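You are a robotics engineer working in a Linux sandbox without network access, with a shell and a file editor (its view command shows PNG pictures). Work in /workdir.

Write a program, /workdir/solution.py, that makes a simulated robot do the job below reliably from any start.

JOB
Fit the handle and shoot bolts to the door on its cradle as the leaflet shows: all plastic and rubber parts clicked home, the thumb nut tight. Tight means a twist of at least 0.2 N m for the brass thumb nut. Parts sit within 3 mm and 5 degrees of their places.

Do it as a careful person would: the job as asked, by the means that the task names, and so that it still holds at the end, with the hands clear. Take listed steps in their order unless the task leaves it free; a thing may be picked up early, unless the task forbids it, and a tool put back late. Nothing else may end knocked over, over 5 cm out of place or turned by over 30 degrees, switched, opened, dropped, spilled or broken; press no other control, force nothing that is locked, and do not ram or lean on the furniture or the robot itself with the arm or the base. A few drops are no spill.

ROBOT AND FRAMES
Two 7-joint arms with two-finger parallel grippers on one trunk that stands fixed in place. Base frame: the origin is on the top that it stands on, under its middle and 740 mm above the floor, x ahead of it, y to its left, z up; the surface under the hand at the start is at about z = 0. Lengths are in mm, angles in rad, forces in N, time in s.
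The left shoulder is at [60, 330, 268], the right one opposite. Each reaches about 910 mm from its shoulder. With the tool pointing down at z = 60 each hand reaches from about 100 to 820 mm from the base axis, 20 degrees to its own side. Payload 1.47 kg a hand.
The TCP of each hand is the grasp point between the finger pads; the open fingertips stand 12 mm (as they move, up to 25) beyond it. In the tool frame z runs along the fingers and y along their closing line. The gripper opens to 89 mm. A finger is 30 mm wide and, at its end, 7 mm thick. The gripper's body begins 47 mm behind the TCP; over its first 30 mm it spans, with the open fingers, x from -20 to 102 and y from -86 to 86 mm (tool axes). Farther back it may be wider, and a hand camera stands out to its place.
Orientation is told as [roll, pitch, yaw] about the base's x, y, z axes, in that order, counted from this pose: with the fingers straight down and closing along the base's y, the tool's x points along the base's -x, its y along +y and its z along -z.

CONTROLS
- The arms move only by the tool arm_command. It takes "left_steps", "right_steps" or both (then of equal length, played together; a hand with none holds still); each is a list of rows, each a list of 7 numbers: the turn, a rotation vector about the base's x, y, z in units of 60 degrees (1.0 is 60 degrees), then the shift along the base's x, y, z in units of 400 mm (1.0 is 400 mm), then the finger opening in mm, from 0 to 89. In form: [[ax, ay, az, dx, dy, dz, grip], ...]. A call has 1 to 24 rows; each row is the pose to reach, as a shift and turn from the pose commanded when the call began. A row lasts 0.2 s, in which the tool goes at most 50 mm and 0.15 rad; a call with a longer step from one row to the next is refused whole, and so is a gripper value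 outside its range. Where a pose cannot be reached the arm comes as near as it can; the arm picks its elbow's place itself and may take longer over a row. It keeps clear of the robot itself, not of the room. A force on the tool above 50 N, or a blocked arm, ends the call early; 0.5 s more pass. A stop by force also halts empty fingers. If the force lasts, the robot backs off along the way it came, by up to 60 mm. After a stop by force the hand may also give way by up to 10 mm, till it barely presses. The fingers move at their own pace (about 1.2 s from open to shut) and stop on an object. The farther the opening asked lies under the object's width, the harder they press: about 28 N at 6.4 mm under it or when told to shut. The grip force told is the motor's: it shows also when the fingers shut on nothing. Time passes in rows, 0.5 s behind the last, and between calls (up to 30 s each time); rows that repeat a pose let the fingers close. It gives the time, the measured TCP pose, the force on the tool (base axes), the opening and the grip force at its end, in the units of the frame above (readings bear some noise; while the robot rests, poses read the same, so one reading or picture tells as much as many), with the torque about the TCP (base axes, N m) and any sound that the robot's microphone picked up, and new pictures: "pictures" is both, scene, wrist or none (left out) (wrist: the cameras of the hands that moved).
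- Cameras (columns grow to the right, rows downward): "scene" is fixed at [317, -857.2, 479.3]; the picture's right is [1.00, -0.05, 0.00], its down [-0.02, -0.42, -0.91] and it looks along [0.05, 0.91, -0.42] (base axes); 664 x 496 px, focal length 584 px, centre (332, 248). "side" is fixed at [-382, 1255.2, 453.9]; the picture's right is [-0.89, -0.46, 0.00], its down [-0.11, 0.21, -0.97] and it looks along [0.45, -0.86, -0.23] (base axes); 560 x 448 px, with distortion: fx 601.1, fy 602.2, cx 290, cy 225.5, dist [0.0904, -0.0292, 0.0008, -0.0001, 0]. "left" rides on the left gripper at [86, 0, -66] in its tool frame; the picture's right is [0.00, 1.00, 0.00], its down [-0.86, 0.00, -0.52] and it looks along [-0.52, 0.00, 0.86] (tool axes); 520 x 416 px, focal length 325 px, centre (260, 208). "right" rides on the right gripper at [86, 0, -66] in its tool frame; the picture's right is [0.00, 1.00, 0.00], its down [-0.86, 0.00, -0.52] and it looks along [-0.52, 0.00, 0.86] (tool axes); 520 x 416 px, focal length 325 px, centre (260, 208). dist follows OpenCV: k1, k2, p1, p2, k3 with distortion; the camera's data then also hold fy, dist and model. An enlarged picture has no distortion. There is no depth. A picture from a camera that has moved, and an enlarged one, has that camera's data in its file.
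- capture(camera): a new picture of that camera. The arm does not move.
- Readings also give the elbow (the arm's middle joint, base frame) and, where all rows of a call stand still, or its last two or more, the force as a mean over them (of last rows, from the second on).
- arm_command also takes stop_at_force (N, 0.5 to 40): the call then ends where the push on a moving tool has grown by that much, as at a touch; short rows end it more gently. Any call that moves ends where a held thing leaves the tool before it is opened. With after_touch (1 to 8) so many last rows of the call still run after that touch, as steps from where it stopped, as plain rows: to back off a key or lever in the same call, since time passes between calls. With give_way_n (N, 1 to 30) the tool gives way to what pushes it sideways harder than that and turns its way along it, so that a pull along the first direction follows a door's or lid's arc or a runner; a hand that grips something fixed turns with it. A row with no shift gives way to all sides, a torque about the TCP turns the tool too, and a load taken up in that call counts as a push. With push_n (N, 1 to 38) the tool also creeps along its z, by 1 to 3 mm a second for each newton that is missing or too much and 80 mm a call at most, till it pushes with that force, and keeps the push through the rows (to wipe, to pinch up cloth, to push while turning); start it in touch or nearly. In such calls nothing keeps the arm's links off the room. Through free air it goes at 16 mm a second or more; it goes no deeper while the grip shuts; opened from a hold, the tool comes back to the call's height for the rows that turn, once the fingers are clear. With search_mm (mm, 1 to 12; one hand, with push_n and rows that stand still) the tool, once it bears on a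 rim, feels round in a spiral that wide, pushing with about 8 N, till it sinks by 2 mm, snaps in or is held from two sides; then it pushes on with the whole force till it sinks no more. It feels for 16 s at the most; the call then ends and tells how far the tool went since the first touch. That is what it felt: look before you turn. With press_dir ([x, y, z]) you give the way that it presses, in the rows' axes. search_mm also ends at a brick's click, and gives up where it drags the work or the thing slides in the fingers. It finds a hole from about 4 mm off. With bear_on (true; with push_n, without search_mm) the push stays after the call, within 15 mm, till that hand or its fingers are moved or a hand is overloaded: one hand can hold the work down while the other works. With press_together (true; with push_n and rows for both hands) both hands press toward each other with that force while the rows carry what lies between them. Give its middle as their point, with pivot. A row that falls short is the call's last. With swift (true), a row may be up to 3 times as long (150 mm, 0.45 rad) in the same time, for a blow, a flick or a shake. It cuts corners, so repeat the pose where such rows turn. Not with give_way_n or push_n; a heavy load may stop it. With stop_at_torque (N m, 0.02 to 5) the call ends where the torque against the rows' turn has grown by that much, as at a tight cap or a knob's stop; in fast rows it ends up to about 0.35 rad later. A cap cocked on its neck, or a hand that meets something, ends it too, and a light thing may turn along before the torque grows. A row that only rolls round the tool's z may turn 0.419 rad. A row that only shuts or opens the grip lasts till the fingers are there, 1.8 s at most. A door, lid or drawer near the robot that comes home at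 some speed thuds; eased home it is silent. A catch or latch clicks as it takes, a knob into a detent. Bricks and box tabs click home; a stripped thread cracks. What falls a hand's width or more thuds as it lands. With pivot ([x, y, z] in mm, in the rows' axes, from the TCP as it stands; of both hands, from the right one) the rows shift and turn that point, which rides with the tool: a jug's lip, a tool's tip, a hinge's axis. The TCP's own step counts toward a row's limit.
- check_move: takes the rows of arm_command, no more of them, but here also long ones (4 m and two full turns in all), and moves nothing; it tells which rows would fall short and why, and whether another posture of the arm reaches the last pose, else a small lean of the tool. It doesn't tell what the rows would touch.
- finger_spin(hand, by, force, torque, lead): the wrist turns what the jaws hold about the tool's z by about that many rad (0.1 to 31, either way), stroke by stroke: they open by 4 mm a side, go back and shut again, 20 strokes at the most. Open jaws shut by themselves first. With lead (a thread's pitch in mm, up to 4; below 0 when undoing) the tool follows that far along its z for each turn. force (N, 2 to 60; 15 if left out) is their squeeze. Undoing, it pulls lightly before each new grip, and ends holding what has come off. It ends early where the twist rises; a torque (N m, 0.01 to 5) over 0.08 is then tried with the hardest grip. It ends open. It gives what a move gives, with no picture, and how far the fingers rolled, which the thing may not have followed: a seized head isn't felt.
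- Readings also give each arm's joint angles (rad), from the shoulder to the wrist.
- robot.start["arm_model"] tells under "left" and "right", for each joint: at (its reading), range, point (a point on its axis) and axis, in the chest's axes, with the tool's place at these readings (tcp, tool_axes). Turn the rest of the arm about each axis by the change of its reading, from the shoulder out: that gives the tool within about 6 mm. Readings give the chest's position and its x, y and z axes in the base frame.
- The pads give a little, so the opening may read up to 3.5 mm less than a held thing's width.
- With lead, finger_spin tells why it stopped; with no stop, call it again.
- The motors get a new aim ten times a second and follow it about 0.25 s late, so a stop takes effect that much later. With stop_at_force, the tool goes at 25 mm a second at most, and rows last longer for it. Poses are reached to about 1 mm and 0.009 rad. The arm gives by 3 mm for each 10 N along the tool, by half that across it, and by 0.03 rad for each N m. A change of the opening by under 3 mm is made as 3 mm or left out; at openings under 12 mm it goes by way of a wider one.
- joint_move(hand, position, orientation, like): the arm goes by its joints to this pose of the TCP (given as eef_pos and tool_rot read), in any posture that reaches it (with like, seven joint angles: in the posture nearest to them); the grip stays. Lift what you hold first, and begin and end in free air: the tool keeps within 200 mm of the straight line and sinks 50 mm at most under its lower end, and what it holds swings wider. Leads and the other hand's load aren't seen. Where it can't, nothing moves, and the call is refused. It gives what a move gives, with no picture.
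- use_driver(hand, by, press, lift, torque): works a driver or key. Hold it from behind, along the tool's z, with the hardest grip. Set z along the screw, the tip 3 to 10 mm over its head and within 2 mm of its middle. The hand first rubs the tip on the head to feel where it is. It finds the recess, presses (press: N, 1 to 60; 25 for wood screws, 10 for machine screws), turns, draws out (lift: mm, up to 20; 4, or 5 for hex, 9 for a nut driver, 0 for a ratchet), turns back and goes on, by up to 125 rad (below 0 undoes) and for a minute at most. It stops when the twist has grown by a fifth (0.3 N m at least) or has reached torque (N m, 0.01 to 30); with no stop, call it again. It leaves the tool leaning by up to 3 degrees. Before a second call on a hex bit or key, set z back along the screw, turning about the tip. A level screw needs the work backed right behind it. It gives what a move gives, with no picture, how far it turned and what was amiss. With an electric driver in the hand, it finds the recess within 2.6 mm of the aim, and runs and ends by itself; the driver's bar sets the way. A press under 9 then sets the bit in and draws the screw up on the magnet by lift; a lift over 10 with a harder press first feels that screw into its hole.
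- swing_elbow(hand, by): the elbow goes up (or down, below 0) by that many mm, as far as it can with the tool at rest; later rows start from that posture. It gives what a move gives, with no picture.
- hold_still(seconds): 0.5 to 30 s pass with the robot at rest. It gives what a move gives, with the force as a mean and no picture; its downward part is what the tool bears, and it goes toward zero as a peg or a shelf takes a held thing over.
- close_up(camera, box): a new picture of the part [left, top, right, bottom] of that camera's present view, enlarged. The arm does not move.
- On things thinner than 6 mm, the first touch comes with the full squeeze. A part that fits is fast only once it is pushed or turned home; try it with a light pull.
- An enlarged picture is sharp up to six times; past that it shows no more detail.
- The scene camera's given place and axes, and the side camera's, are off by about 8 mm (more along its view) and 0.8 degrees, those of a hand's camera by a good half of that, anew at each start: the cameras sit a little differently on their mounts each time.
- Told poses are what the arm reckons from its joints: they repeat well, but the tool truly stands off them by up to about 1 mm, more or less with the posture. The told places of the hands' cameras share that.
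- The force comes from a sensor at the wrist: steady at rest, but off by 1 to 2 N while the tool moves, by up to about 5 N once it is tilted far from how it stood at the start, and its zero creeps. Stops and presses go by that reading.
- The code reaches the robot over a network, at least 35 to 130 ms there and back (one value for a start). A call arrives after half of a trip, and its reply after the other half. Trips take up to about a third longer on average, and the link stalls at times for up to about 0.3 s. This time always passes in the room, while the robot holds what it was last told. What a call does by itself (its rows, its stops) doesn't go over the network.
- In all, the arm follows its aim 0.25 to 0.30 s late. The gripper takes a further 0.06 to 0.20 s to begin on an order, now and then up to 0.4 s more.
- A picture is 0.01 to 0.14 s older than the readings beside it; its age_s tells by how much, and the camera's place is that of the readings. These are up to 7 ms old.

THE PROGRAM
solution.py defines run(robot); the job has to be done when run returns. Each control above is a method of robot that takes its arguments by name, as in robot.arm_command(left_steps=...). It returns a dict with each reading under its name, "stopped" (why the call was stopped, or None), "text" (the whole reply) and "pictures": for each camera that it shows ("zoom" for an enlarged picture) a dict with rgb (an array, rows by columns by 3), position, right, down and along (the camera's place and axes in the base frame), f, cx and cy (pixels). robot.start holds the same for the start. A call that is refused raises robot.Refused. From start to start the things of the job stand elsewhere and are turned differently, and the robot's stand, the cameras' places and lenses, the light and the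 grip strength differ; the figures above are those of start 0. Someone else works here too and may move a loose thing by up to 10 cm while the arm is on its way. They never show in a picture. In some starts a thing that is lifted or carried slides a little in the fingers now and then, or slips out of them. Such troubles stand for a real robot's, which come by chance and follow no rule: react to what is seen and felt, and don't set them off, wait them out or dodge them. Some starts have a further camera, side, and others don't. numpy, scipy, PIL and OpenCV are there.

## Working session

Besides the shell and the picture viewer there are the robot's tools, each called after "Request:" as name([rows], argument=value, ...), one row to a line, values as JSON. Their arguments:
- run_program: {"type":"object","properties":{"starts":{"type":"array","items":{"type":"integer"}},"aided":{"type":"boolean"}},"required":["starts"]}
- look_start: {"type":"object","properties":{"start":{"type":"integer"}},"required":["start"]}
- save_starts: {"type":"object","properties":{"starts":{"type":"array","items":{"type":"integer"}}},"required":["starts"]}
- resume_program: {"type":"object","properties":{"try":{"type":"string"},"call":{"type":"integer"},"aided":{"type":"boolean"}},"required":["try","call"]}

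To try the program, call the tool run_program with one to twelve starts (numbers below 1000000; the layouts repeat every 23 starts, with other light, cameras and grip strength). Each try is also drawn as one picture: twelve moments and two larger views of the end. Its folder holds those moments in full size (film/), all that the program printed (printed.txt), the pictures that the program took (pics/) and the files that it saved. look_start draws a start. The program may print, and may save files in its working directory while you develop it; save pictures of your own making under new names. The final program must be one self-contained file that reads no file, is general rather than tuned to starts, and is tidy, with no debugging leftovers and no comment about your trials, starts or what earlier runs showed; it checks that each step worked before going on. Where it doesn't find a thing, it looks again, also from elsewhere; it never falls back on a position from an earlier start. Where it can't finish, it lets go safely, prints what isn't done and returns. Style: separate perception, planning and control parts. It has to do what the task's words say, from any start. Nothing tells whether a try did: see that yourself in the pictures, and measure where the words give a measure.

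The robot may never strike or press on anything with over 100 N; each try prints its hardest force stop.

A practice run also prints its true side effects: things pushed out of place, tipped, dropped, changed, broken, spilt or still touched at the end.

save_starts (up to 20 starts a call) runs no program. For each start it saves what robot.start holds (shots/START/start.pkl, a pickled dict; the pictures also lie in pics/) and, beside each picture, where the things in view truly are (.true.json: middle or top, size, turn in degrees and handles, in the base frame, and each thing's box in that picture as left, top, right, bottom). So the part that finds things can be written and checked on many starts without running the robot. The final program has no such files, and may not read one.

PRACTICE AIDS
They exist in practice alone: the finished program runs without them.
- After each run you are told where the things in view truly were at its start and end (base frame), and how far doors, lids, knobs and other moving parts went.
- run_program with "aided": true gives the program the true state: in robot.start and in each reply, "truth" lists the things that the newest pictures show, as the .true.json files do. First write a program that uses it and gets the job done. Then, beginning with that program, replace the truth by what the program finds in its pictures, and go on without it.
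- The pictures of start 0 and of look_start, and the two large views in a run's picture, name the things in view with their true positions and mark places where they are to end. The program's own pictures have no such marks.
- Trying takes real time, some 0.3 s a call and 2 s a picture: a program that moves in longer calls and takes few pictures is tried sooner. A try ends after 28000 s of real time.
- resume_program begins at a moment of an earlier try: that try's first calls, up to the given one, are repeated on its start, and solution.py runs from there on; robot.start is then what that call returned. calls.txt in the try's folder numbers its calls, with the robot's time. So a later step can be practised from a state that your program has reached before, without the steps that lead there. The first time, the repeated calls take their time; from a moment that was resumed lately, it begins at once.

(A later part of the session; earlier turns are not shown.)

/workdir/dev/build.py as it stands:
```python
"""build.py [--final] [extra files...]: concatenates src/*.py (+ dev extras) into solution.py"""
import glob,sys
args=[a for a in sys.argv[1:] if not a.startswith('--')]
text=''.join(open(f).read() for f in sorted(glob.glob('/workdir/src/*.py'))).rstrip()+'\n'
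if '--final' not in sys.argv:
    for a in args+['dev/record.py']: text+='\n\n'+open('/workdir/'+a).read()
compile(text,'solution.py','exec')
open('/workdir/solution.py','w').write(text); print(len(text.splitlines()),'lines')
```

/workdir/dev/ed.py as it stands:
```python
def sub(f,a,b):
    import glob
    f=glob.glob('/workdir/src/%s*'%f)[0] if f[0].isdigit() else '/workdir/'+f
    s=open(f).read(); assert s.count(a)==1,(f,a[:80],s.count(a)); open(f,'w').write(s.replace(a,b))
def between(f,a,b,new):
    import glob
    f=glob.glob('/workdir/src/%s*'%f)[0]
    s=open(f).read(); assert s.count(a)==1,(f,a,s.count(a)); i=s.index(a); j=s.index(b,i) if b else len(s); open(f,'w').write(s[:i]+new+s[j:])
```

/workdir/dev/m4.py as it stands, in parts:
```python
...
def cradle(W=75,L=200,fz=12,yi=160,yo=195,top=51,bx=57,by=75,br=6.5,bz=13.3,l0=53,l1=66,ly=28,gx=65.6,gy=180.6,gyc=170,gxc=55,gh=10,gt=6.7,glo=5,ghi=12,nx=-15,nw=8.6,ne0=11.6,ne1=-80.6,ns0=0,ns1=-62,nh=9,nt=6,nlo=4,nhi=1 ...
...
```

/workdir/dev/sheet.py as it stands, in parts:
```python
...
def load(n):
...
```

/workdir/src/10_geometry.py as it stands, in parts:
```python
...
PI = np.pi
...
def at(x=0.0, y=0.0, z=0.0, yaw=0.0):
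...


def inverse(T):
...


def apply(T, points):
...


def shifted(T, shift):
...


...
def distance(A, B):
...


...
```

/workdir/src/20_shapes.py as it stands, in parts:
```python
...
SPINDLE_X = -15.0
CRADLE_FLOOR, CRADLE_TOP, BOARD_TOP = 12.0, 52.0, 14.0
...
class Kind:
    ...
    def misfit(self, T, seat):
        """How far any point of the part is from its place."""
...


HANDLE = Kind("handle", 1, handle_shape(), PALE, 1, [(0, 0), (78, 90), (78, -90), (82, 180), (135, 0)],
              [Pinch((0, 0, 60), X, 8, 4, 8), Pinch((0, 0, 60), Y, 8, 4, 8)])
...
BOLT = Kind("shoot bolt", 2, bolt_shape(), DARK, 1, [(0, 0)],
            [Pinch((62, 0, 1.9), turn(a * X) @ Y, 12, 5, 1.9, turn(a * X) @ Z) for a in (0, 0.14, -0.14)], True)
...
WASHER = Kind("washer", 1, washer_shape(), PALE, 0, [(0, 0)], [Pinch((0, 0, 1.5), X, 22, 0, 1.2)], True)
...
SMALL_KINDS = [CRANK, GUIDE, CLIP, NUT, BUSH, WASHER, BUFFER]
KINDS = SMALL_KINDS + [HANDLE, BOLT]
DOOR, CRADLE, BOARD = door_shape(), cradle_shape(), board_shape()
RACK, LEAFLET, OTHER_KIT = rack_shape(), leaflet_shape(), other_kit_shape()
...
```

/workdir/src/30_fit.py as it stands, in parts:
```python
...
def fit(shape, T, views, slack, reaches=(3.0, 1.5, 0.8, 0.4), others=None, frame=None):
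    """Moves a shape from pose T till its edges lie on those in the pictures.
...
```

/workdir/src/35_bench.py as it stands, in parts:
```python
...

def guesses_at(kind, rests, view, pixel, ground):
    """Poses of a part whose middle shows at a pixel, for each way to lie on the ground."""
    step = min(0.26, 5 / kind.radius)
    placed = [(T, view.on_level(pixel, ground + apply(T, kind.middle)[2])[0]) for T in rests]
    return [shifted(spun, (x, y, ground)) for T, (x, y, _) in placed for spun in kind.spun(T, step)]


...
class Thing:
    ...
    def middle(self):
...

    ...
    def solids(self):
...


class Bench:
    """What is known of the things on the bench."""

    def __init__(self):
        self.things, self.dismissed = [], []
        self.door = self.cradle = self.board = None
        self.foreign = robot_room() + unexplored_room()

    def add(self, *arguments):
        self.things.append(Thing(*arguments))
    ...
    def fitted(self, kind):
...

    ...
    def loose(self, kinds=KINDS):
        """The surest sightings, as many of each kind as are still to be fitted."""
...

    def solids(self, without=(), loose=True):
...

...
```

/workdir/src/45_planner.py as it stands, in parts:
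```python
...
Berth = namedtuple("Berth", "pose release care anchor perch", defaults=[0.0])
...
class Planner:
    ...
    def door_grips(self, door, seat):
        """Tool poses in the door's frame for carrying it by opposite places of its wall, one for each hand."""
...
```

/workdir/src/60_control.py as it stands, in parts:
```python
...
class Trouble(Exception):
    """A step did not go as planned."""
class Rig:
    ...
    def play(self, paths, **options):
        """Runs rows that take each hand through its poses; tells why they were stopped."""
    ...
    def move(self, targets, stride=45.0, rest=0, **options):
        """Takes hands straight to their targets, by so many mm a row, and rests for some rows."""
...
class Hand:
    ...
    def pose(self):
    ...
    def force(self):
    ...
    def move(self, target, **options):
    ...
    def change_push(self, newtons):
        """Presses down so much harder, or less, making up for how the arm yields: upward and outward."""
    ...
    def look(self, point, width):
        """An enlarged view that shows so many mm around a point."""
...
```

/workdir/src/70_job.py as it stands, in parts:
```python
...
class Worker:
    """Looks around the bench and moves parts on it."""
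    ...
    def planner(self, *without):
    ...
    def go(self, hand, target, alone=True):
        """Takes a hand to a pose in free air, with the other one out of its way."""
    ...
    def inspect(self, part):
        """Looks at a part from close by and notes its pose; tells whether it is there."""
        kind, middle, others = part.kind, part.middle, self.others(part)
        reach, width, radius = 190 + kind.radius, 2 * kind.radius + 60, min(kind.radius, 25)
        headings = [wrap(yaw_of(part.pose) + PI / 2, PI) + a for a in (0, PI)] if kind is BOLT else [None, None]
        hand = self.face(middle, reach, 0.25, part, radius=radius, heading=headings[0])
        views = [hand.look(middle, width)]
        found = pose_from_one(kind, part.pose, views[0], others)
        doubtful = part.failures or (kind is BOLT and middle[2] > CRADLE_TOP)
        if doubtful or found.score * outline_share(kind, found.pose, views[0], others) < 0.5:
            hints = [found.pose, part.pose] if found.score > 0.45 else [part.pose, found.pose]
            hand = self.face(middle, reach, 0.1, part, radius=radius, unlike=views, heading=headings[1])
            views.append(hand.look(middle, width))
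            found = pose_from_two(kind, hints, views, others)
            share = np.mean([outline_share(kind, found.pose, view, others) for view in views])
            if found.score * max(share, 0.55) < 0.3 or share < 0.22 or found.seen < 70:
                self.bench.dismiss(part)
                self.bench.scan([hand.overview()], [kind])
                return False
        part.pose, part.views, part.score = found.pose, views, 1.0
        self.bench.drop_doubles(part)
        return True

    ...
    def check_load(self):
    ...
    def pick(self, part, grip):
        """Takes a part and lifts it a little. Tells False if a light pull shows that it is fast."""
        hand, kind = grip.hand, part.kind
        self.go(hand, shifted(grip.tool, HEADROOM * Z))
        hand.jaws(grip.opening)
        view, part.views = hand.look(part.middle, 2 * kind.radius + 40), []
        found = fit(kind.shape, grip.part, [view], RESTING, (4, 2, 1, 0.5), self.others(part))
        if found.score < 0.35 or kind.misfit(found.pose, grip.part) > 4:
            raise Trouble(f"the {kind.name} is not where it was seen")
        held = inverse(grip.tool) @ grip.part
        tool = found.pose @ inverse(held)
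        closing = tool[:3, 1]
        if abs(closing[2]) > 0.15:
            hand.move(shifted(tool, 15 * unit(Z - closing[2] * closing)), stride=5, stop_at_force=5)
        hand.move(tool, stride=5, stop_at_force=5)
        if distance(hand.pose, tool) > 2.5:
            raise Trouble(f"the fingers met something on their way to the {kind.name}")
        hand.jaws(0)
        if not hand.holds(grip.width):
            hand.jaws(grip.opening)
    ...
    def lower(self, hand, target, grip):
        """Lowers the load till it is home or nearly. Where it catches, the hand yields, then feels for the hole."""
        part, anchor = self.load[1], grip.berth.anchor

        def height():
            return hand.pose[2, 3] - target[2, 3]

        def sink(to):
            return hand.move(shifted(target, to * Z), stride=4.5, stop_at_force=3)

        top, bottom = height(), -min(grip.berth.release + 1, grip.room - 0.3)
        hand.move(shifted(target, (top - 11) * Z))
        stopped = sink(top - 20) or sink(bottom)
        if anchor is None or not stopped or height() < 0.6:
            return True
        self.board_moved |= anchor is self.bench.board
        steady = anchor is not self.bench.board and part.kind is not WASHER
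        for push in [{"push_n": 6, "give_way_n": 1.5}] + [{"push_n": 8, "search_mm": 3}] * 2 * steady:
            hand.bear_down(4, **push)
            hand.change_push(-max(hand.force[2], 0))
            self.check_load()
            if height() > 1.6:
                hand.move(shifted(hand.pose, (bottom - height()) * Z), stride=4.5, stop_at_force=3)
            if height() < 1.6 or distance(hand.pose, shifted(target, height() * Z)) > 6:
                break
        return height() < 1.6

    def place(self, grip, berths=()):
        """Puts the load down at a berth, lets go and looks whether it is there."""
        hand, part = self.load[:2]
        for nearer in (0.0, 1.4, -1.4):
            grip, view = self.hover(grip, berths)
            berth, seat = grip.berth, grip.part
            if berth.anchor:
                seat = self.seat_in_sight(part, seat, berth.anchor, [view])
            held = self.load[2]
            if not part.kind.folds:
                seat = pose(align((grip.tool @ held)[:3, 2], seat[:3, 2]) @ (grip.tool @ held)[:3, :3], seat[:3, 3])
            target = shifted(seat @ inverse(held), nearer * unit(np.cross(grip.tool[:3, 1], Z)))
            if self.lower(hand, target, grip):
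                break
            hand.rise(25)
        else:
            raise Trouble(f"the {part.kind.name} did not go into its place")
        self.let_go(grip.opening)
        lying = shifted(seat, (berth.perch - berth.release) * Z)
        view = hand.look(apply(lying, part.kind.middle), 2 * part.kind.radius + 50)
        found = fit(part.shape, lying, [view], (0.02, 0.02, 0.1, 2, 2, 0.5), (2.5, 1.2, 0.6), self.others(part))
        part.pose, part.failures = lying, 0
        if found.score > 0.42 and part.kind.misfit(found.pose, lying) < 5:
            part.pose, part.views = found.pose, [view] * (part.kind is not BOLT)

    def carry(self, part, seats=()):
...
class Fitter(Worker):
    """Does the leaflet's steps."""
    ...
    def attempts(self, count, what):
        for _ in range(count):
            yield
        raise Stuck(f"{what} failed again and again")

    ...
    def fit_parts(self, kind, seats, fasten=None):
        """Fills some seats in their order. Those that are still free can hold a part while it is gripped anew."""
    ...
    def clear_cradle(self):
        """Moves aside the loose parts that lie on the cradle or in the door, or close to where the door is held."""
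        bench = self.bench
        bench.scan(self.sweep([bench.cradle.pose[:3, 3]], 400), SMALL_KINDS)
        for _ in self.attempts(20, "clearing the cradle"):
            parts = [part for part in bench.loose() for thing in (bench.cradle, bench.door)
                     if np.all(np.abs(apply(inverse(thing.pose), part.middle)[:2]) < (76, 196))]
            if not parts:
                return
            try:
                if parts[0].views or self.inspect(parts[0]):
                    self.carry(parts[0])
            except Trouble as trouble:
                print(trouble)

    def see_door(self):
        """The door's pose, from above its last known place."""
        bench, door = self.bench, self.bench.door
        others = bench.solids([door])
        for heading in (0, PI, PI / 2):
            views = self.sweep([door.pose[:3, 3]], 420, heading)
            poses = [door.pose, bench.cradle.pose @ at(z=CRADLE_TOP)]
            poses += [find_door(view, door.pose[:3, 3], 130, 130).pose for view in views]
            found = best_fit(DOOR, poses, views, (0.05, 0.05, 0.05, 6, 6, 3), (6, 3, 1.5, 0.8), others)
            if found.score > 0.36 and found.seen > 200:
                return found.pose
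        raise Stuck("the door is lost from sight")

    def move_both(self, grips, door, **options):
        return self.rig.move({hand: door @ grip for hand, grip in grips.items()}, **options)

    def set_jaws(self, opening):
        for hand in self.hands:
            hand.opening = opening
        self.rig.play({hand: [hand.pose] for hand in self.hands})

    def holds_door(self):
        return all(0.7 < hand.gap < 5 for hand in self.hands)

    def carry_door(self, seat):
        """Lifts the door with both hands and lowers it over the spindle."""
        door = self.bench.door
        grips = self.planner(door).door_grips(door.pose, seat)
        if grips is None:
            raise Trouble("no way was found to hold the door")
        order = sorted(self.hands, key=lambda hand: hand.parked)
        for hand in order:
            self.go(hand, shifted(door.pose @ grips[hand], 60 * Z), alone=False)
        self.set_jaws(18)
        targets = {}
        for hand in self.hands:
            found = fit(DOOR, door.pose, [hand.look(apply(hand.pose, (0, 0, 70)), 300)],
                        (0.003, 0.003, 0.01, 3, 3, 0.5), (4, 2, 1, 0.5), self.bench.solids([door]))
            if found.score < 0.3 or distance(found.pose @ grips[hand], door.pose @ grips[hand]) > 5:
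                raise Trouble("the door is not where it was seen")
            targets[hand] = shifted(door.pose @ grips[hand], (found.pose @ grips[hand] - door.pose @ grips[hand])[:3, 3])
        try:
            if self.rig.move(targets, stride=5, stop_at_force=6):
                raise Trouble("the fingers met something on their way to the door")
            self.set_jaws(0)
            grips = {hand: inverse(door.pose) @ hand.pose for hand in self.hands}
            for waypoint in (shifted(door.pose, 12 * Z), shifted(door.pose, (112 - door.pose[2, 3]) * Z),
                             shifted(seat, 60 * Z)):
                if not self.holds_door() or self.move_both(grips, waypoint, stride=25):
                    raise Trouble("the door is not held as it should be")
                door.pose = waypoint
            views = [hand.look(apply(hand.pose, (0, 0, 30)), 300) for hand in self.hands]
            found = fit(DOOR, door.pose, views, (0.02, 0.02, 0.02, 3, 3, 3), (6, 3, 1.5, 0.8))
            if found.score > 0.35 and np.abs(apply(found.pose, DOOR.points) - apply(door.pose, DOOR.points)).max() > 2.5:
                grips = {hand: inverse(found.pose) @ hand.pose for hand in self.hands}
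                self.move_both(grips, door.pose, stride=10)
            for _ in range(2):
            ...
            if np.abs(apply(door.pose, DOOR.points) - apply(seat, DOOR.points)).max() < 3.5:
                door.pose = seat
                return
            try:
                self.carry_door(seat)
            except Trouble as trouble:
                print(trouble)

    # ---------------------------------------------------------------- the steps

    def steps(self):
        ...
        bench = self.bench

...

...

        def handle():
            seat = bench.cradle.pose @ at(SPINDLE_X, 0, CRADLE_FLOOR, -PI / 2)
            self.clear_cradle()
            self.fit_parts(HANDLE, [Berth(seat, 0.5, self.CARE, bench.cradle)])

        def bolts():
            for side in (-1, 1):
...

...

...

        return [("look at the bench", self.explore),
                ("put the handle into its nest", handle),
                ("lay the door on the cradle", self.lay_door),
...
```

```bash
cd /workdir && python dev/v.py 28 6 100 420 2 | cut -c1-230 | grep -v "^  scan" | head -90
```

```text
#59 t101.5 joint  l 243.2,45.5,123.1 0.002,0.253,-0.261 F0.0,-0.2,0.1 g0.0/18
  > pose_from_one Fit([237.8 50.5 12.0 y-0.0 t0.2] s0.87 n152) f054 share (1.00) misfit 3.7
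  < journey (2.12 Grip(l [230.2 52.5 41.4 y165.0 t170.0] w14/30 room1.8 hold[0.0, 12.3, 4.1]) Grip(l [106.4 133.6 30.4 y135.0 t170.0] w14/23 room2.9 hold[-0.0, 12.3, 4.1] -> [112.0 128.0 1.0 y45.0 t0.0])) 1.5s
#61 t104.9 joint  l 229.7,52.1,96.8 0.007,0.176,-0.258 F0.4,-0.3,0.2 g0.0/18
#62 t106.3 arm_c  l 229.7,52.1,96.8 0.007,0.176,-0.258 F0.1,0.0,0.1 g30.0/0
  > fit Fit([238.2 50.4 12.0 y75.0 t0.3] s0.90 n152) f055 share (1.00) misfit 0.4
#64 t109.5 arm_c {saf: 5} l 231.0,52.7,41.2 0.007,0.176,-0.258 F0.2,-0.1,0.2 g30.0/0
#65 t110.7 arm_c  l 230.8,52.6,41.1 0.002,0.178,-0.265 F0.2,0.1,0.2 g0.0/23
#66 t112.2 arm_c  l 230.8,52.6,41.1 0.002,0.178,-0.265 F0.3,-0.2,0.4 g30.0/0
112 == recover left
#67 t113.0 arm_c  l 230.9,53.1,70.8 0.002,0.177,-0.265 F0.7,0.1,0.7 g30.0/0
113 the fingers did not shut on the clip as they should
113 == inspect clip@[237.8 50.5 12.0 y-0.0 t0.2]
#68 t113.9 arm_c  l 231.6,53.1,101.1 0.002,0.177,-0.265 F0.4,0.1,0.2 g30.0/0
#69 t114.9 joint  l 246.8,49.7,123.2 0.002,0.248,0.002 F0.3,-0.3,0.3 g30.0/0
  > pose_from_one Fit([242.3 36.1 18.9 y-1.0 t90.0] s0.25 n113) f056 share (0.00) misfit 21.8
#71 t118.2 joint  l 238.8,28.1,120.8 -0.004,-0.052,1.571 F0.4,0.1,0.4 g30.0/0
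  > pose_from_two Fit([247.8 42.9 24.4 y90.2 t110.1] s0.17 n314) f057 f058 share (0.00 0.00) misfit 21.5
118   < inspect False 1.2s
118 == inspect clip@[303.9 80.6 12.0 y0.0 t0.1]
#77 t120.8 joint  l 302.5,89.9,122.9 0.005,0.253,1.832 F-0.2,-0.2,0.2 g30.0/0
  > pose_from_one Fit([303.6 80.6 12.0 y0.0 t0.1] s0.85 n128) f059 share (0.93) misfit 0.3
  < journey (1.81 Grip(l [302.2 86.2 41.1 y-75.0 t169.9] w14/30 room1.5 hold[-0.0, -10.4, 3.8]) Grip(l [110.5 133.7 30.1 y-75.0 t170.0] w14/23 room2.5 hold[-0.0, -10.4, 3.8] -> [112.0 128.0 1.0 y-165.0 t0.0])) 1.3s
#79 t123.8 joint  l 302.2,85.8,96.1 0.003,-0.176,1.829 F0.0,0.0,-0.1 g30.0/0
  > fit Fit([303.7 81.2 12.0 y-165.0 t0.2] s0.90 n153) f060 share (0.91) misfit 0.6
#81 t126.9 arm_c {saf: 5} l 301.8,87.1,41.0 -0.002,-0.182,1.831 F0.3,0.0,0.2 g30.0/0
#82 t128.3 arm_c  l 301.7,87.1,41.1 -0.002,-0.182,1.836 F0.2,0.2,0.2 g13.5/27
#83 t129.2 arm_c  l 302.4,86.8,71.2 -0.004,-0.18,1.836 F-0.2,-0.1,0.1 g13.5/28
#84 t131.4 joint  l 111.2,133.4,54.2 -0.002,-0.171,1.831 F-0.2,0.1,0.3 g13.5/28
  > pose_in_hand Fit([114.3 127.8 25.2 y-164.9 t0.4] s0.62 n102) f061 share (1.00) misfit 1.5
#86 t132.3 arm_c  l 108.9,134.4,43.3 0.005,-0.168,1.831 F0.0,-0.4,0.1 g13.5/28
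#87 t133.7 arm_c {saf: 3} l 109.3,133.2,34.0 -0.001,-0.164,1.831 F-0.2,0.0,0.5 g13.5/28
#88 t135.1 arm_c {saf: 3} l 108.2,133.7,29.0 -0.002,-0.163,1.84 F0.2,-0.1,0.2 g13.5/27 STOP 2 (left hand): F
#89 t137.1 arm_c  l 107.6,134.2,28.9 -0.002,-0.163,1.84 F-0.2,0.0,0.2 g22.8/0
#90 t138.1 arm_c  l 107.8,133.7,83.3 -0.002,-0.16,1.839 F-0.2,0.0,0.3 g22.8/0
  > fit Fit([111.4 127.5 -0.0 y-164.8 t0.2] s0.91 n153) f062 share (0.90) misfit 0.8
138 == fit_parts handle (B[258.2 24.0 12.0 y-89.9 t0.0])
138 == inspect handle@[499.3 245.4 0.0 y116.9 t0.1]
#92 t139.8 joint  l 312.6,125.4,146.8 -0.071,0.049,2.794 F0.1,0.3,0.2 g22.8/0
#93 t142.0 joint  l 490.2,276.4,201.9 0.0,0.253,-2.62 F0.0,0.1,0.5 g22.8/0
  > pose_from_one Fit([500.1 244.5 0.0 y116.6 t0.2] s0.65 n375) f063 share (0.83) misfit 1.5
  < journey (0.94 Grip(l [499.9 244.5 78.5 y116.6 t179.8] w8/24 room53.0 hold[0.0, 0.0, 53.0]) Grip(l [258.2 24.0 91.0 y-89.9 t180.0] w8/17 room44.0 hold[0.0, 0.0, 53.0] -> [258.2 24.0 12.5 y-89.9 t0.0])) 0.4s
#95 t146.2 joint  l 499.5,244.9,133.9 0.004,-0.003,-1.104 F0.1,0.0,0.2 g22.8/0
  > fit Fit([500.8 243.5 0.0 y116.1 t0.2] s0.72 n341) f064 share (1.00) misfit 1.5
#97 t149.4 arm_c {saf: 5} l 500.8,242.7,77.9 0.002,-0.004,-1.113 F0.2,-0.1,0.1 g22.8/0
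#98 t150.8 arm_c  l 500.9,242.6,78.2 0.002,-0.004,-1.113 F0.0,0.0,1.0 g8.0/28
#99 t151.8 arm_c  l 500.9,243.2,108.0 0.002,-0.004,-1.113 F0.0,0.1,-1.7 g8.0/28
#100 t152.8 arm_c  l 500.2,243.4,138.2 0.002,-0.004,-1.113 F0.0,-0.2,-1.3 g8.0/28
#101 t156.7 joint  l 258.1,24.2,155.2 0.002,0.002,1.574 F0.1,0.2,-1.2 g8.0/28
#102 t157.6 arm_c  l 258.0,24.3,125.5 0.0,-0.002,1.574 F-0.6,0.2,-1.4 g8.0/28
  > pose_in_hand Fit([259.4 25.7 48.2 y-89.6 t0.7] s0.67 n235) f065 share (0.93) misfit 2.7
  > fit Fit([275.3 23.9 -0.0 y0.5 t0.0] s0.42 n289) f066
  seat shift [ 2.16 -0.17  0.  ]
#104 t158.7 arm_c  l 259.6,23.2,115.1 0.002,0.01,1.569 F0.2,0.1,-1.6 g8.0/28
#105 t159.9 arm_c {saf: 3} l 258.5,23.4,105.2 0.002,0.01,1.569 F-0.2,0.1,-1.2 g8.0/28
#106 t161.2 arm_c {saf: 3} l 259.5,23.2,97.9 0.002,0.01,1.569 F-0.3,0.0,-1.4 g8.0/28 STOP 4 (left hand): F
#107 t162.7 arm_c {'push_n': 6, 'give_way_n': 1.5} l 259.3,24.2,95.8 -0.002,0.016,1.569 F1.1,0.6,0.9 g8.0/28
#108 t163.5 arm_c  l 259.3,24.3,95.7 -0.002,0.016,1.569 F1.4,0.5,1.2 g8.0/28
#109 t164.5 arm_c {saf: 3} l 259.3,24.7,95.2 -0.002,0.014,1.569 F0.6,0.1,-1.4 g8.0/28 STOP 2 (left hand): F
#110 t181.9 arm_c {'push_n': 8, 'search_mm': 3} l 260.6,19.7,91.3 0.002,0.012,1.557 F0.5,1.4,2.9 g8.0/28  {'the left tool went since the first touch': [0.8, -3.5, 0.0]}
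#111 t182.7 arm_c  l 260.3,19.7,91.3 0.002,0.012,1.564 F-0.3,0.9,1.4 g8.0/28
#112 t184.0 arm_c  l 260.4,19.8,91.2 0.002,0.012,1.564 F0.0,-0.2,0.1 g17.5/0
#113 t185.0 arm_c  l 260.4,20.2,145.4 0.0,0.012,1.564 F0.1,-0.3,-0.2 g17.5/0
  > fit Fit([261.0 24.3 12.0 y-89.4 t0.3] s0.47 n342) f067 share (0.67) misfit 1.5
  > fit Fit([275.3 23.7 -0.0 y0.4 t0.0] s0.44 n304) f068
  seat shift [ 2.12 -0.36  0.  ]
185 done: put the handle into its nest
185 == clear_cradle
#115 t188.2 joint  l 314.9,23.9,298.8 -0.007,0.55,-0.002 F0.4,-0.4,-0.1 g17.5/0
#120 t191.9 joint  l 482.1,44.2,318.6 0.006,0.551,0.525 F0.8,-0.3,0.0 g17.5/0
  > find_door Fit([445.3 24.8 1.4 y1.8 t0.3] s0.60 n643) f069
  > best_fit Fit([445.1 24.7 1.3 y1.8 t1.1] s0.62 n644) f070
192 == carry_door [273.2 24.0 52.0 y0.1 t0.0]
#125 t196.9 joint  l 439.7,204.1,91.1 0.003,-0.02,-3.111 F0.2,-0.1,0.0 g17.5/0
#126 t199.0 joint  r 494.3,-557.7,207.4 0.012,-0.004,1.14 F-0.1,-0.1,0.3 g0.0/22
#127 t201.8 joint  r 451.8,-154.1,92.0 0.005,-0.021,-3.112 F-0.1,0.0,-0.2 g0.0/22
#128 t203.1 arm_c  l 439.9,203.7,90.8 0.003,-0.021,-3.111 F0.0,-0.1,0.1 g17.5/0 r 451.8,-154.3,91.9 0.005,-0.023,-3.113 F-0.1,-0.1,0.0 g18.0/0
  > fit Fit([445.0 24.9 1.2 y1.6 t1.1] s0.54 n264) f071
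  > fit Fit([444.0 22.8 1.2 y1.7 t1.1] s0.63 n282) f072
#131 t206.7 arm_c {saf: 6} l 440.7,204.6,30.8 0.003,-0.021,-3.111 F0.2,0.1,0.0 g17.5/0 r 450.0,-156.5,32.3 -0.002,-0.017,-3.105 F0.3,0.2,0.1 g18.0/0
#132 t208.1 arm_c  l 439.9,202.9,30.4 0.004,-0.021,-3.115 F-2.0,-2.6,3.1 g2.0/25 r 450.0,-155.2,32.2 0.0,-0.014,-3.114 F-0.1,2.6,0.7 g2.0/24
#133 t208.9 arm_c  l 439.3,203.1,41.1 0.005,-0.023,-3.116 F-0.9,-3.5,-2.0 g2.0/24 r 449.2,-155.1,43.2 0.0,-0.014,-3.114 F0.4,3.6,-2.8 g2.0/25
#134 t210.6 arm_c  l 439.2,202.7,141.0 0.003,-0.019,-3.112 F-1.0,-3.2,-2.1 g2.0/25 r 450.5,-155.6,143.6 0.002,-0.01,-3.11 F0.7,3.4,-2.9 g2.0/25
#135 t212.9 arm_c  l 274.1,202.6,142.1 -0.002,-0.002,3.138 F-1.1,-5.1,-2.8 g2.0/25 r 272.8,-155.8,142.5 -0.002,0.007,3.136 F1.2,5.1,-3.0 g2.0/25
  > fit Fit([272.0 24.4 110.1 y-0.1 t0.4] s0.56 n338) f073 f074
#138 t214.0 arm_c  l 274.5,202.3,143.2 0.002,-0.009,3.142 F-1.0,-5.8,-2.3 g2.0/25 r 274.8,-156.3,144.7 -0.003,0.0,3.141 F1.3,6.1,-2.6 g2.0/25
#139 t217.2 arm_c {saf: 8} l 274.7,202.5,97.4 0.005,-0.009,3.14 F-0.7,-1.1,0.1 g2.0/25 r 275.0,-156.1,99.9 0.0,-0.004,3.14 F0.4,1.0,-0.4 g2.0/25 STOP 13 (left hand): F
#140 t218.3 arm_c {saf: 8} l 275.6,202.3,97.2 0.007,-0.012,3.137 F-0.7,-1.1,0.3 g2.0/24 r 274.9,-156.2,100.1 0.004,-0.008,3.136 F-0.3,0.3,0.2 g2.0/25 STOP 2 (right hand): F
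#141 t219.5 arm_c  l 275.2,203.7,97.0 0.003,0.0,-3.138 F0.5,-0.2,0.3 g18.0/0 r 274.2,-157.0,100.4 0.003,-0.002,-3.135 F0.2,0.0,-0.1 g18.0/0
#142 t221.5 arm_c  l 274.8,203.4,167.3 0.003,0.0,-3.138 F0.0,-0.4,0.2 g18.0/0 r 274.6,-156.8,170.1 0.005,-0.003,-3.136 F0.4,-0.1,0.0 g18.0/0
```

```bash
cd /workdir && cat dev/desc.py; cat dev/record.py; ls runs | tail -12; ls runs/028* | head
```

```text
"""desc.py RUN: lateral error of the told pose at each stage of lower(), as outward/sideways from the shoulder"""
import sys,re,glob,numpy as np
for fn in sorted(glob.glob('/workdir/runs/%03d_start*/out.txt'%int(sys.argv[1]))):
    print(fn[14:-8]); cur=None
    for l in open(fn):
        m=re.match(r'== pick (.*?)@',l)
        if m: kind=m.group(1)
        m=re.match(r'== lower (\w+) \[(\S+) (\S+) (\S+) y\S+ t(\S+)\]',l)
        if m:
            cur=np.array(m.groups()[1:4],float); o=cur[:2]-(60,330 if m.group(1)=='left' else -330); r=np.linalg.norm(o); o/=r; s=np.array([-o[1],o[0]]); row='  %-6s %s r%3.0f t%3.0f'%(kind[-6:],m.group(1)[0],r,float(m.group(5))); n=0
            continue
        if cur is not None:
            m=re.match(r'#\d+ t([\d.]+) \S+ (.*?)\b[lr] (-?[\d.]+),(-?[\d.]+),(-?[\d.]+) ',l)
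            if m:
                d=np.array(m.groups()[2:5],float)-cur; n+=1
                if n<=6: row+=' |%s%4.1f %4.1f %4.1f'%('S' if 'search' in l else 'P' if 'push_n' in l else '!' if 'STOP' in l else ' ',d[:2]@o,d[:2]@s,d[2])
            elif l.startswith('  < lower'):
                if 'False' in l or len(sys.argv)>2 or n>3: print(row,'' if 'True' in l else 'FAIL')
                cur=None
import pickle as _pk, time as _tm, traceback as _tb
def _j(v): return ','.join(map(str,v))
class _Rec:
    def __init__(s,r):
        s.r=r; s.Refused=r.Refused; s.start=dict(r.start); s.n=0; s.f=open('log.pkl','wb'); s.t0=_tm.time(); s.now=s.start.get('time',0)
        s.put(('start',None,s.start))
    def put(s,e):
        n,kw,r=e
        if isinstance(r,dict):
            r=dict(r); r['pictures']={k:dict(p,rgb=cv2.imencode('.png',p['rgb'],[cv2.IMWRITE_PNG_COMPRESSION,1])[1]) for k,p in (r.get('pictures') or {}).items()}
        _pk.dump((n,kw,r),s.f); s.f.flush()
    def __getattr__(s,name):
        def call(**kw):
            s.n+=1
            try: r=getattr(s.r,name)(**kw)
            except s.r.Refused as ex:
                s.put((name,kw,str(ex))); print('#%d'%s.n,name,'REFUSED',ex); raise
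            s.put((name,kw,dict(r))); s.now=r.get('time',s.now)
            if VERBOSE and name not in('close_up','capture','check_move'):
                hs=[h for h in('left','right') if kw.get('hand')==h or h+'_steps' in kw]
                extra={k:v for k,v in r.items() if not k.startswith(('left_','right_','chest')) and 'allow a turn' not in k and not k.startswith('stopped') and k not in('text','pictures','time','stopped','truth')}
                print('#%d t%.1f'%(s.n,r['time']),name[:5],{k:v for k,v in kw.items() if not k.endswith('_steps') and k not in('like','position','orientation','hand')} or '',*['%s %s %s F%s g%.1f/%.0f'%(h[0],_j(r[h+'_eef_pos']),_j(r[h+'_tool_rot']),_j(r[h+'_force']),r[h+'_finger_gap'],r[h+'_gripper_force']) for h in hs],(r['stopped'] or '').replace('stopped in row','STOP').replace('the force on the tool changed by as much as was asked','F').split('; the commanded')[0][:150],extra or '')
            return r
        return call
VERBOSE=globals().get('VERBOSE',True)
_run=run
def run(robot):
    global REC
    np.set_printoptions(precision=2,suppress=True,linewidth=200)
    REC=r=_Rec(robot)
    import contextlib
    with open('out.txt','w',buffering=1) as f, contextlib.redirect_stdout(f):
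        try: _run(r); err=''
        except Exception: err=_tb.format_exc(); print(err)
    print(err[-900:])
    print('END calls',r.n,'sim',r.now,'real %.0f'%(_tm.time()-r.t0),'cpu %.0f'%_tm.process_time())
022_start0
023_start0
024_start0
025_start0
025_start4
026_start0
027_start1
027_start4
028_start10
028_start2
028_start6
028_start7
runs/028_start10:
calls.txt
f001_find_door.jpg
f002_find_door.jpg
f003_find_door.jpg
f004_find_door.jpg
f005_find_door.jpg
f006_fit.jpg
f007_fit.jpg
f008_fit.jpg
```

```bash
cd /workdir && cat > dev/ease.py <<'EOF'
"""ease.py RUN...: drift of the told pose over ease-off calls"""
import sys,glob,pickle,numpy as np
rows=[]
for run in sys.argv[1:]:
  for fn in sorted(glob.glob('/workdir/runs/%03d_start*/log.pkl'%int(run))):
    f=open(fn,'rb'); L=[]
    while True:
        try: n,kw,r=pickle.load(f)
        except EOFError: break
        if isinstance(r,dict) and n!='close_up':
            r.pop('pictures',None); L.append((n,kw,r))
    for a,b in zip(L,L[1:]):
        if a[1] and 'push_n' in a[1] and b[0]=='arm_command' and 'push_n' not in b[1]:
            h='left' if 'left_steps' in a[1] else 'right'
            p,q=np.array(a[2][h+'_eef_pos']),np.array(b[2][h+'_eef_pos'])
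            o=p[:2]-(60,330 if h=='left' else -330); R=np.linalg.norm(o); o/=R
            cmd=np.array(b[1][h+'_steps'][-1][3:6])*400
            rows.append((a[2][h+'_force'][2],'search_mm' in a[1],R,cmd[:2]@o,cmd[2],(q-p)[:2]@o,(q-p)[:2]@(-o[1],o[0]),(q-p)[2],b[2][h+'_force'][2]))
rows=np.array(sorted(rows)); np.set_printoptions(precision=1,suppress=True,linewidth=200,threshold=9999)
print('F search R cmd_out cmd_z d_out d_side dz F_after'); print(rows)
EOF
python dev/ease.py 27 28
```

```text
F search R cmd_out cmd_z d_out d_side dz F_after
[[ -1.6   0.  294.8   0.    0.    0.2  -0.4  -1.   -1.7]
 [ -1.    0.  210.    0.    0.   -0.1  -0.    0.   -0.9]
 [ -0.6   0.  207.7   0.    0.    0.    0.    0.1  -0.4]
 [ -0.4   0.  180.    0.    0.    0.    0.    0.1  -0.8]
 [ -0.4   0.  262.4   0.    0.   -0.   -0.1   0.   -0.5]
 [ -0.4   0.  476.6   0.    0.    0.    0.    0.   -0.5]
 [  0.    0.  210.7   0.    0.    0.    0.    0.2   0.1]
 [  0.5   0.  209.7   0.1   0.2  -0.2  -0.2  -0.2   0. ]
 [  0.5   0.  272.4   0.1   0.2   0.    0.   -0.1   0.3]
 [  0.5   1.  258.8   0.1   0.2   0.1   0.1   0.    0.4]
 [  0.6   1.  278.9   0.1   0.3   0.1   0.1   0.    0.4]
 [  0.7   0.  258.1   0.2   0.3   0.3  -0.    0.3   0.5]
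 [  0.7   0.  289.4   0.2   0.3  -0.1   0.   -0.2   0.5]
 [  0.7   0.  374.5   0.2   0.3   0.    0.   -0.1   0.6]
 [  0.8   0.  192.5   0.2   0.4   0.    0.    0.    0.3]
 [  0.8   1.  300.5   0.2   0.4   0.1  -0.1   0.    0.5]
 [  0.9   0.  365.    0.2   0.5  -0.1   0.1  -0.1   1.2]
 [  0.9   1.  645.    0.2   0.5   0.   -0.1   0.    0.7]
 [  1.2   1.  211.3   0.3   0.6   0.    0.    0.    0.6]
 [  1.6   0.  232.7   0.4   0.8   0.1   0.1   0.    2.2]
 [  1.7   0.  255.3   0.4   0.8   0.8  -0.3   1.    0.2]
 [  1.9   1.  414.9   0.5   1.    1.    0.    0.6   0.1]
 [  2.    0.  223.5   0.5   1.    0.2  -0.1   0.5   0.3]
 [  2.    1.  557.3   0.5   1.    0.5   0.1   0.4   0. ]
 [  2.3   0.  363.1   0.6   1.2   0.2  -0.2  -0.5  -1.7]
 [  2.7   0.  221.    0.7   1.3   0.    0.   -0.3   1.7]
 [  2.9   1.  369.5   0.7   1.5  -0.2  -0.3   0.    1.4]
 [  3.1   0.  276.4   0.8   1.5  -0.2  -0.    0.1   2.3]
 [  3.4   0.  305.8   0.8   1.7   0.    0.    0.    1.4]
 [  3.5   0.  466.9   0.9   1.8   0.    0.    0.    2.7]
 [  3.7   0.  366.5   0.9   1.8  -0.1   0.3   0.2   0.3]
 [  3.8   0.  479.1   0.9   1.9   0.1   0.    0.    2.4]
 [  4.1   0.  474.6   1.    2.    0.    0.1   0.    0.8]
 [  4.6   0.  257.7   1.1   2.3  -0.1   0.    0.1   0.1]
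 [  4.7   0.  646.3   1.2   2.3   0.    0.    0.    2.8]
 [  4.8   0.  207.7   1.2   2.4   0.7  -0.1   0.1  -1.8]
 [  5.1   0.  299.7   1.3   2.5   0.    0.    0.1   0.1]
 [  5.3   0.  474.4   1.3   2.6   0.1  -0.1   0.    0.2]
 [  5.3   1.  475.7   1.3   2.6   0.4  -0.3   0.1   1.1]
 [  5.4   0.  465.8   1.3   2.7  -0.2   0.1   0.1   0.7]
 [  5.5   0.  207.3   1.4   2.8   0.    0.    0.    0.4]
 [  5.5   0.  409.2   1.4   2.8  -0.    0.1   0.    0.9]
 [  5.6   0.  557.5   1.4   2.8   0.5   0.    0.1   3.1]
 [  5.9   0.  461.6   1.5   3.    0.1   0.    0.1   0.6]
 [  6.1   0.  234.    1.5   3.    0.1   0.    0.4   1.3]
 [  6.1   0.  418.1   1.5   3.    0.1   0.9   0.2   0.9]
 [  6.2   0.  557.8   1.5   3.1   0.2  -0.    0.    3.3]
 [  6.4   0.  462.5   1.6   3.2   0.3   0.1   0.    3.1]
 [  6.5   1.  465.8   1.6   3.2   0.1  -0.8   0.1   2.3]
 [  6.9   0.  252.4   1.7   3.4   1.1  -0.4   0.9   0.4]
 [  6.9   0.  498.1   1.7   3.5   0.3   0.    0.    1.1]
 [  7.1   0.  433.4   1.8   3.5   0.2   0.1   0.1   2.1]
 [  7.2   0.  325.    1.8   3.6   0.3  -0.    0.1   2.7]
 [  7.3   0.  290.3   1.8   3.7  -0.1   0.3   0.2   1. ]
 [  7.3   1.  236.2   1.8   3.7   0.3   0.6   0.    2.7]
 [  8.1   0.  527.    2.    4.    0.1   0.    0.1   2.1]
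 [  8.2   1.  209.1   2.    4.1   0.3   0.2   0.   -0.9]
 [  8.7   1.  234.8   2.2   4.3  -0.2  -0.    0.2   2.2]
 [  8.9   1.  212.2   2.2   4.5  -0.1  -0.    0.3   0.7]
 [  8.9   1.  478.2   2.2   4.5   0.6  -1.1   0.    2.5]
 [  9.4   1.  468.3   2.3   4.7   1.2  -0.7   0.3   2.5]
 [ 10.1   1.  477.4   2.5   5.    0.2  -0.    0.1   1.3]
 [ 10.4   0.  350.8   2.6   5.2  -0.4  -0.    0.1   1.7]
 [ 10.7   0.  327.5   2.7   5.3   0.3  -0.    0.1   2.4]
 [ 11.3   0.  280.9   2.8   5.7   0.1   0.1   0.1   2.8]
 [ 11.7   0.  418.2   2.9   5.8   0.4   0.1   0.5   3.6]
 [ 12.1   0.  186.7   3.    6.    1.1  -0.1   0.6   2.5]
 [ 12.5   0.  203.8   3.1   6.2  -0.1  -0.    0.1   0.8]
 [ 12.7   1.  463.6   3.2   6.4   3.6  -0.5   1.9   0.2]
 [ 23.1   0.  307.5   5.8  11.5   0.3  -0.1   0.2   3. ]
 [ 23.2   0.  230.    5.8  11.6   0.4  -0.1   0.7   3.7]
 [ 23.8   0.  360.2   5.9  11.9   0.3  -0.1   0.1   4.3]
 [ 23.9   0.  523.9   6.   12.    0.4  -0.    0.1   6.3]
 [ 24.    0.  192.8   6.   12.    0.4   0.    0.3   3.9]
 [ 24.1   0.  407.7   6.   12.    0.4   0.    0.1   3.8]
 [ 24.1   0.  509.2   6.   12.    0.4   0.3   0.5   7.5]
 [ 24.2   0.  438.9   6.   12.1   0.5   0.    0.    5.9]
 [ 24.6   0.  569.3   6.1  12.3   0.5   0.1   0.1   9.9]
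 [ 24.7   0.  490.7   6.2  12.3   0.9  -0.2   0.8   8.8]
 [ 25.    0.  204.9   6.2  12.5   0.4  -0.    0.2   3.5]
 [ 25.2   0.  287.4   6.3  12.6   0.5   0.    0.2   0.2]
 [ 25.3   0.  462.1   6.3  12.7   0.4  -0.    0.2   5.4]
 [ 25.5   0.  499.4   6.4  12.8   0.4  -0.    0.    6.2]
 [ 26.6   0.  248.8   6.6  13.3   0.4  -0.    0.3   0.4]
 [ 33.3   0.  395.4   8.3  16.7   0.5  -0.5   1.    8.5]
 [ 33.8   0.  440.1   8.4  16.9   0.6   0.1   0.1   9.2]
 [ 34.4   0.  408.8   8.6  17.2   0.6   0.1   0.2   8.7]
 [ 34.8   0.  289.3   8.7  17.4   0.5   0.    0.3   4.7]
 [ 35.3   0.  557.    8.8  17.6   0.8  -0.1   0.3  14.3]
 [ 35.5   0.  288.2   8.9  17.8   0.5   0.    0.3   3.5]
 [ 35.5   0.  661.    8.9  17.8   0.9   0.2   0.1  17.7]
 [ 36.2   0.  263.3   9.   18.1   0.4  -0.    0.2   1.7]
 [ 36.2   0.  326.6   9.   18.1   0.5  -0.    0.2   2.8]
 [ 36.3   0.  527.6   9.1  18.1   0.6   0.2   0.3  12. ]
 [ 36.5   0.  226.4   9.1  18.2  -0.1  -0.4   1.2   5.1]
 [ 36.7   0.  171.5   9.2  18.4   0.7   0.3   1.    2.1]
 [ 36.9   0.  237.6   9.2  18.5   0.5   0.    0.5   2.2]
 [ 37.    0.  276.2   9.2  18.5   0.3  -0.1   1.1   3.2]
 [ 37.3   0.  235.1   9.3  18.6   1.4  -0.3   1.5   3.6]
 [ 38.    0.  282.9   9.5  19.    0.5  -0.    0.3   0.6]
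 [ 38.1   0.  176.4  -1.2  -2.5  -0.1  -0.2  -0.2  42.5]
 [ 38.1   0.  347.1   9.5  19.    1.1   0.2   0.6   3.2]
 [ 38.3   0.  205.4   9.6  19.1   0.4   0.1   0.7   1.6]
 [ 38.4   0.  249.    9.6  19.2   0.5   0.1   0.5   1.3]
 [ 38.6   0.  173.1   9.6  19.3   1.7   0.5   1.4   0.2]
 [ 38.8   0.  207.9   9.7  19.4   0.3   0.1   0.5   1.1]
 [ 39.1   0.  222.9   9.8  19.5   1.    0.1   0.5   0.9]]
```

```bash
cd /workdir/dev && cat > e30.py <<'EOF'
from ed import *
sub('70','''        doubtful = part.failures or (kind is BOLT and middle[2] > CRADLE_TOP)
''','''        doubtful = part.failures or (kind in LONG_KINDS and lies_over(self.bench.cradle, part))
''')
sub('70','''        if found.score < 0.35 or kind.misfit(found.pose, grip.part) > 4:
            raise Trouble(f"the {kind.name} is not where it was seen")
        held = inverse(grip.tool) @ grip.part
        tool = found.pose @ inverse(held)
''','''        if found.seen > 25 and (found.score < 0.35 or kind.misfit(found.pose, grip.part) > 4):
            raise Trouble(f"the {kind.name} is not where it was seen")
        held = inverse(grip.tool) @ grip.part
        tool = found.pose @ inverse(held) if found.seen > 25 else grip.tool
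''')
sub('70','''        steady = anchor is not self.bench.board and part.kind is not WASHER
''','''        steady = anchor is not self.bench.board and part.kind not in (WASHER, HANDLE)
''')
sub('70','''            hand.change_push(-max(hand.force[2], 0))
            self.check_load()
''','''            hand.change_push(-0.85 * max(hand.force[2], 0))
            self.check_load()
''')
sub('70','''        if found.score > 0.42 and part.kind.misfit(found.pose, lying) < 5:
            part.pose, part.views = found.pose, [view] * (part.kind is not BOLT)
''','''        if found.score > 0.42 and part.kind.misfit(found.pose, lying) < 5:
            part.pose, part.views = found.pose, [view] * (found.score > 0.5 and part.kind in SMALL_KINDS)
''')
sub('20','''KINDS = SMALL_KINDS + [HANDLE, BOLT]
''','''LONG_KINDS = [HANDLE, BOLT]
KINDS = SMALL_KINDS + LONG_KINDS
''')
sub('35','''class Bench:
''','''def lies_over(thing, part):
    """Whether a part lies on the cradle or in the door, as the thing may be, or close to where the door is held."""
    return bool(np.all(np.abs(apply(inverse(thing.pose), part.middle)[:2]) < (76, 196)))


class Bench:
''')
sub('70','''        """Moves aside the loose parts that lie on the cradle or in the door, or close to where the door is held."""
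''','''        """Moves aside the loose parts that lie on the cradle or in the door."""
''')
sub('70','''            parts = [part for part in bench.loose() for thing in (bench.cradle, bench.door)
                     if np.all(np.abs(apply(inverse(thing.pose), part.middle)[:2]) < (76, 196))]
''','''            parts = [part for part in bench.loose() if lies_over(bench.cradle, part) or lies_over(bench.door, part)]
''')
sub('70','''    def see_door(self):
''','''    def nest_handle(self):
        """Puts the handle into its nest, or sees to it that it still lies there."""
        self.clear_cradle()
        for handle in self.bench.fitted(HANDLE):
            handle.loose, handle.views = True, []
        # Aimed at the tab by the spindle: one that met the lever's end would tilt the handle in the fingers.
        seat = self.bench.cradle.pose @ at(SPINDLE_X, 1.0, CRADLE_FLOOR, -PI / 2)
        self.fit_parts(HANDLE, [Berth(seat, 0.5, self.CARE, self.bench.cradle)])
        self.bench.fitted(HANDLE)[0].pose = self.bench.cradle.pose @ at(SPINDLE_X, 0, CRADLE_FLOOR, -PI / 2)

    def see_door(self):
''')
sub('70','''        def handle():
            seat = bench.cradle.pose @ at(SPINDLE_X, 0, CRADLE_FLOOR, -PI / 2)
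            self.clear_cradle()
            self.fit_parts(HANDLE, [Berth(seat, 0.5, self.CARE, bench.cradle)])

''','')
sub('70','''("put the handle into its nest", handle)''','''("put the handle into its nest", self.nest_handle)''')
between('70','    def move_both(self, grips','    # ---------------------------------------------------------------- the steps','''    def set_jaws(self, opening):
        for hand in self.hands:
            hand.opening = opening
        self.rig.play({hand: [hand.pose] for hand in self.hands})

    def grip_door(self, grips):
        """Shuts both hands on the door's wall, and gives their poses in the door's frame."""
        door, targets = self.bench.door, {}
        for hand in self.hands:
            found = fit(DOOR, door.pose, [hand.look(apply(hand.pose, (0, 0, 70)), 300)],
                        (0.003, 0.003, 0.01, 3, 3, 0.5), (4, 2, 1, 0.5), self.bench.solids([door]))
            planned, seen = door.pose @ grips[hand], found.pose @ grips[hand]
            if found.score < 0.3 or distance(seen, planned) > 5:
                raise Trouble("the door is not where it was seen")
            targets[hand] = pose(planned[:3, :3], seen[:3, 3])
        if self.rig.move(targets, stride=5, stop_at_force=6):
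            raise Trouble("the fingers met something on their way to the door")
        self.set_jaws(0)
        return {hand: inverse(door.pose) @ hand.pose for hand in self.hands}

    def move_door(self, grips, target, **options):
        """Takes the held door to a pose, and notes how far it has come; tells why it was stopped."""
        if not all(0.7 < hand.gap < 5 for hand in self.hands):
            raise Trouble("the fingers don't hold the door as they should")
        stopped = self.rig.move({hand: target @ grip for hand, grip in grips.items()}, **options)
        lag = np.mean([(hand.pose - target @ grip)[:3, 3] for hand, grip in grips.items()], axis=0)
        self.bench.door.pose = shifted(target, lag)
        return stopped

    def lift_door(self, grips, goal):
        """Takes the held door up and over to another place, where it clears the spindle."""
        start = self.bench.door.pose
        for waypoint in (shifted(start, 12 * Z), *(shifted(T, (112 - T[2, 3]) * Z) for T in (start, goal))):
            if self.move_door(grips, waypoint, stride=25):
                raise Trouble("the door met something on its way")

    def carry_door(self, home, seat):
        """Lifts the door with both hands and lowers it over the spindle. Where it catches on that, it goes back."""
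        door = self.bench.door
        grips = self.planner(door).door_grips(home, seat)
        if grips is None:
            raise Trouble("no way was found to hold the door")
        for hand in sorted(self.hands, key=lambda hand: hand.parked):
            self.go(hand, shifted(door.pose @ grips[hand], 60 * Z), alone=False)
        self.set_jaws(18)
        try:
            grips = self.grip_door(grips)
            self.lift_door(grips, seat)
            views = [hand.look(apply(hand.pose, (0, 0, 30)), 300) for hand in self.hands]
            above = shifted(seat, 60 * Z)
            found = fit(DOOR, above, views, (0.02, 0.02, 0.02, 3, 3, 3), (6, 3, 1.5, 0.8))
            if found.score > 0.35 and door_misfit(found.pose, above) > 2.5:
                grips = {hand: inverse(found.pose) @ hand.pose for hand in self.hands}
                self.move_door(grips, above, stride=10)
            for _ in range(2):
                self.move_door(grips, shifted(seat, -Z), stride=4.5, stop_at_force=8)
            if door.pose[2, 3] > seat[2, 3] + 10:
                self.lift_door(grips, home)
                self.move_door(grips, shifted(home, 20 * Z), stride=25)
                raise Trouble("the door caught on the spindle")
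        except Trouble:
            if any(hand.gap < 5 for hand in self.hands):
                self.rig.move({hand: shifted(hand.pose, (28 - hand.pose[2, 3]) * Z) for hand in self.hands},
                              stride=5, stop_at_force=6)
                door.pose = shifted(door.pose, -door.pose[2, 3] * Z) if distance(door.pose, home) < 30 else door.pose
            raise
        finally:
            self.set_jaws(18)
            self.rig.move({hand: shifted(hand.pose, 70 * Z) for hand in self.hands}, stride=30)

    def lay_door(self):
        door, seat = self.bench.door, self.bench.cradle.pose @ at(z=CRADLE_TOP)
        home = door.pose
        self.clear_cradle()
        for attempt in self.attempts(7, "laying the door on the cradle"):
            door.pose = self.see_door()
            if door_misfit(door.pose, seat) < 3.5:
                door.pose = seat
                return
            if door.pose[2, 3] < 10:
                home = door.pose
                if attempt:
                    self.nest_handle()
            try:
                self.carry_door(home, seat)
            except Trouble as trouble:
                print(trouble)

''')
sub('70','''        for _ in range(count):
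            yield
        raise Stuck''','''        yield from range(count)
        raise Stuck''')
sub('70','''            poses = [door.pose, bench.cradle.pose @ at(z=CRADLE_TOP)]
''','''            poses = [door.pose, pose(door.pose[:3, :3], door.pose[:3, 3] * (1, 1, 0))]
            poses += [bench.cradle.pose @ at(z=CRADLE_TOP + height) for height in (0, 8)]
''')
sub('70','''                door.pose = shifted(door.pose, -door.pose[2, 3] * Z) if distance(door.pose, home) < 30 else door.pose
''','')
sub('35','''def guesses_at(''','''def door_misfit(T, seat):
    """How far any point of the door is from its place, along any axis."""
    return np.abs(apply(T, DOOR.points) - apply(seat, DOOR.points)).max()


def guesses_at(''')
EOF
PYTHONPATH=. python e30.py && cd .. && grep -n "def between" -A12 dev/ed.py && python dev/build.py dev/trace.py && python -c "import solution"; grep -n "def move_both\|def holds_door\|holds_door\|move_both" src/*.py
```

```text
5:def between(f,a,b,new):
6-    import glob
7-    f=glob.glob('/workdir/src/%s*'%f)[0]
8-    s=open(f).read(); assert s.count(a)==1,(f,a,s.count(a)); i=s.index(a); j=s.index(b,i) if b else len(s); open(f,'w').write(s[:i]+new+s[j:])
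2635 lines
```

```bash
cd /workdir/dev && cat > e31.py <<'EOF'
from ed import *
sub('70','''        self.bench.fitted(HANDLE)[0].pose = self.bench.cradle.pose @ at(SPINDLE_X, 0, CRADLE_FLOOR, -PI / 2)
''','')
EOF
PYTHONPATH=. python e31.py && cat > force.py <<'EOF'
_place=Worker.place
def _fplace(self,grip,berths=()):
    if self.load[1].kind is HANDLE and grip.berth.anchor and not getattr(self,'_f1',0):
        self._f1=1; print('FORCED handle error'); grip=grip._replace(part=shifted(grip.part,-4.5*Y), tool=shifted(grip.tool,-4.5*Y))
    return _place(self,grip,berths)
Worker.place=_fplace
_cd=Fitter.carry_door
def _fcd(self,home,seat):
    if not getattr(self,'_f2',0):
        self._f2=1; print('FORCED door error'); seat=shifted(seat,4.5*Y)
    return _cd(self,home,seat)
Fitter.carry_door=_fcd
EOF
cd .. && python dev/build.py dev/trace.py dev/force.py && python -c "import solution"
```

```text
2648 lines
```

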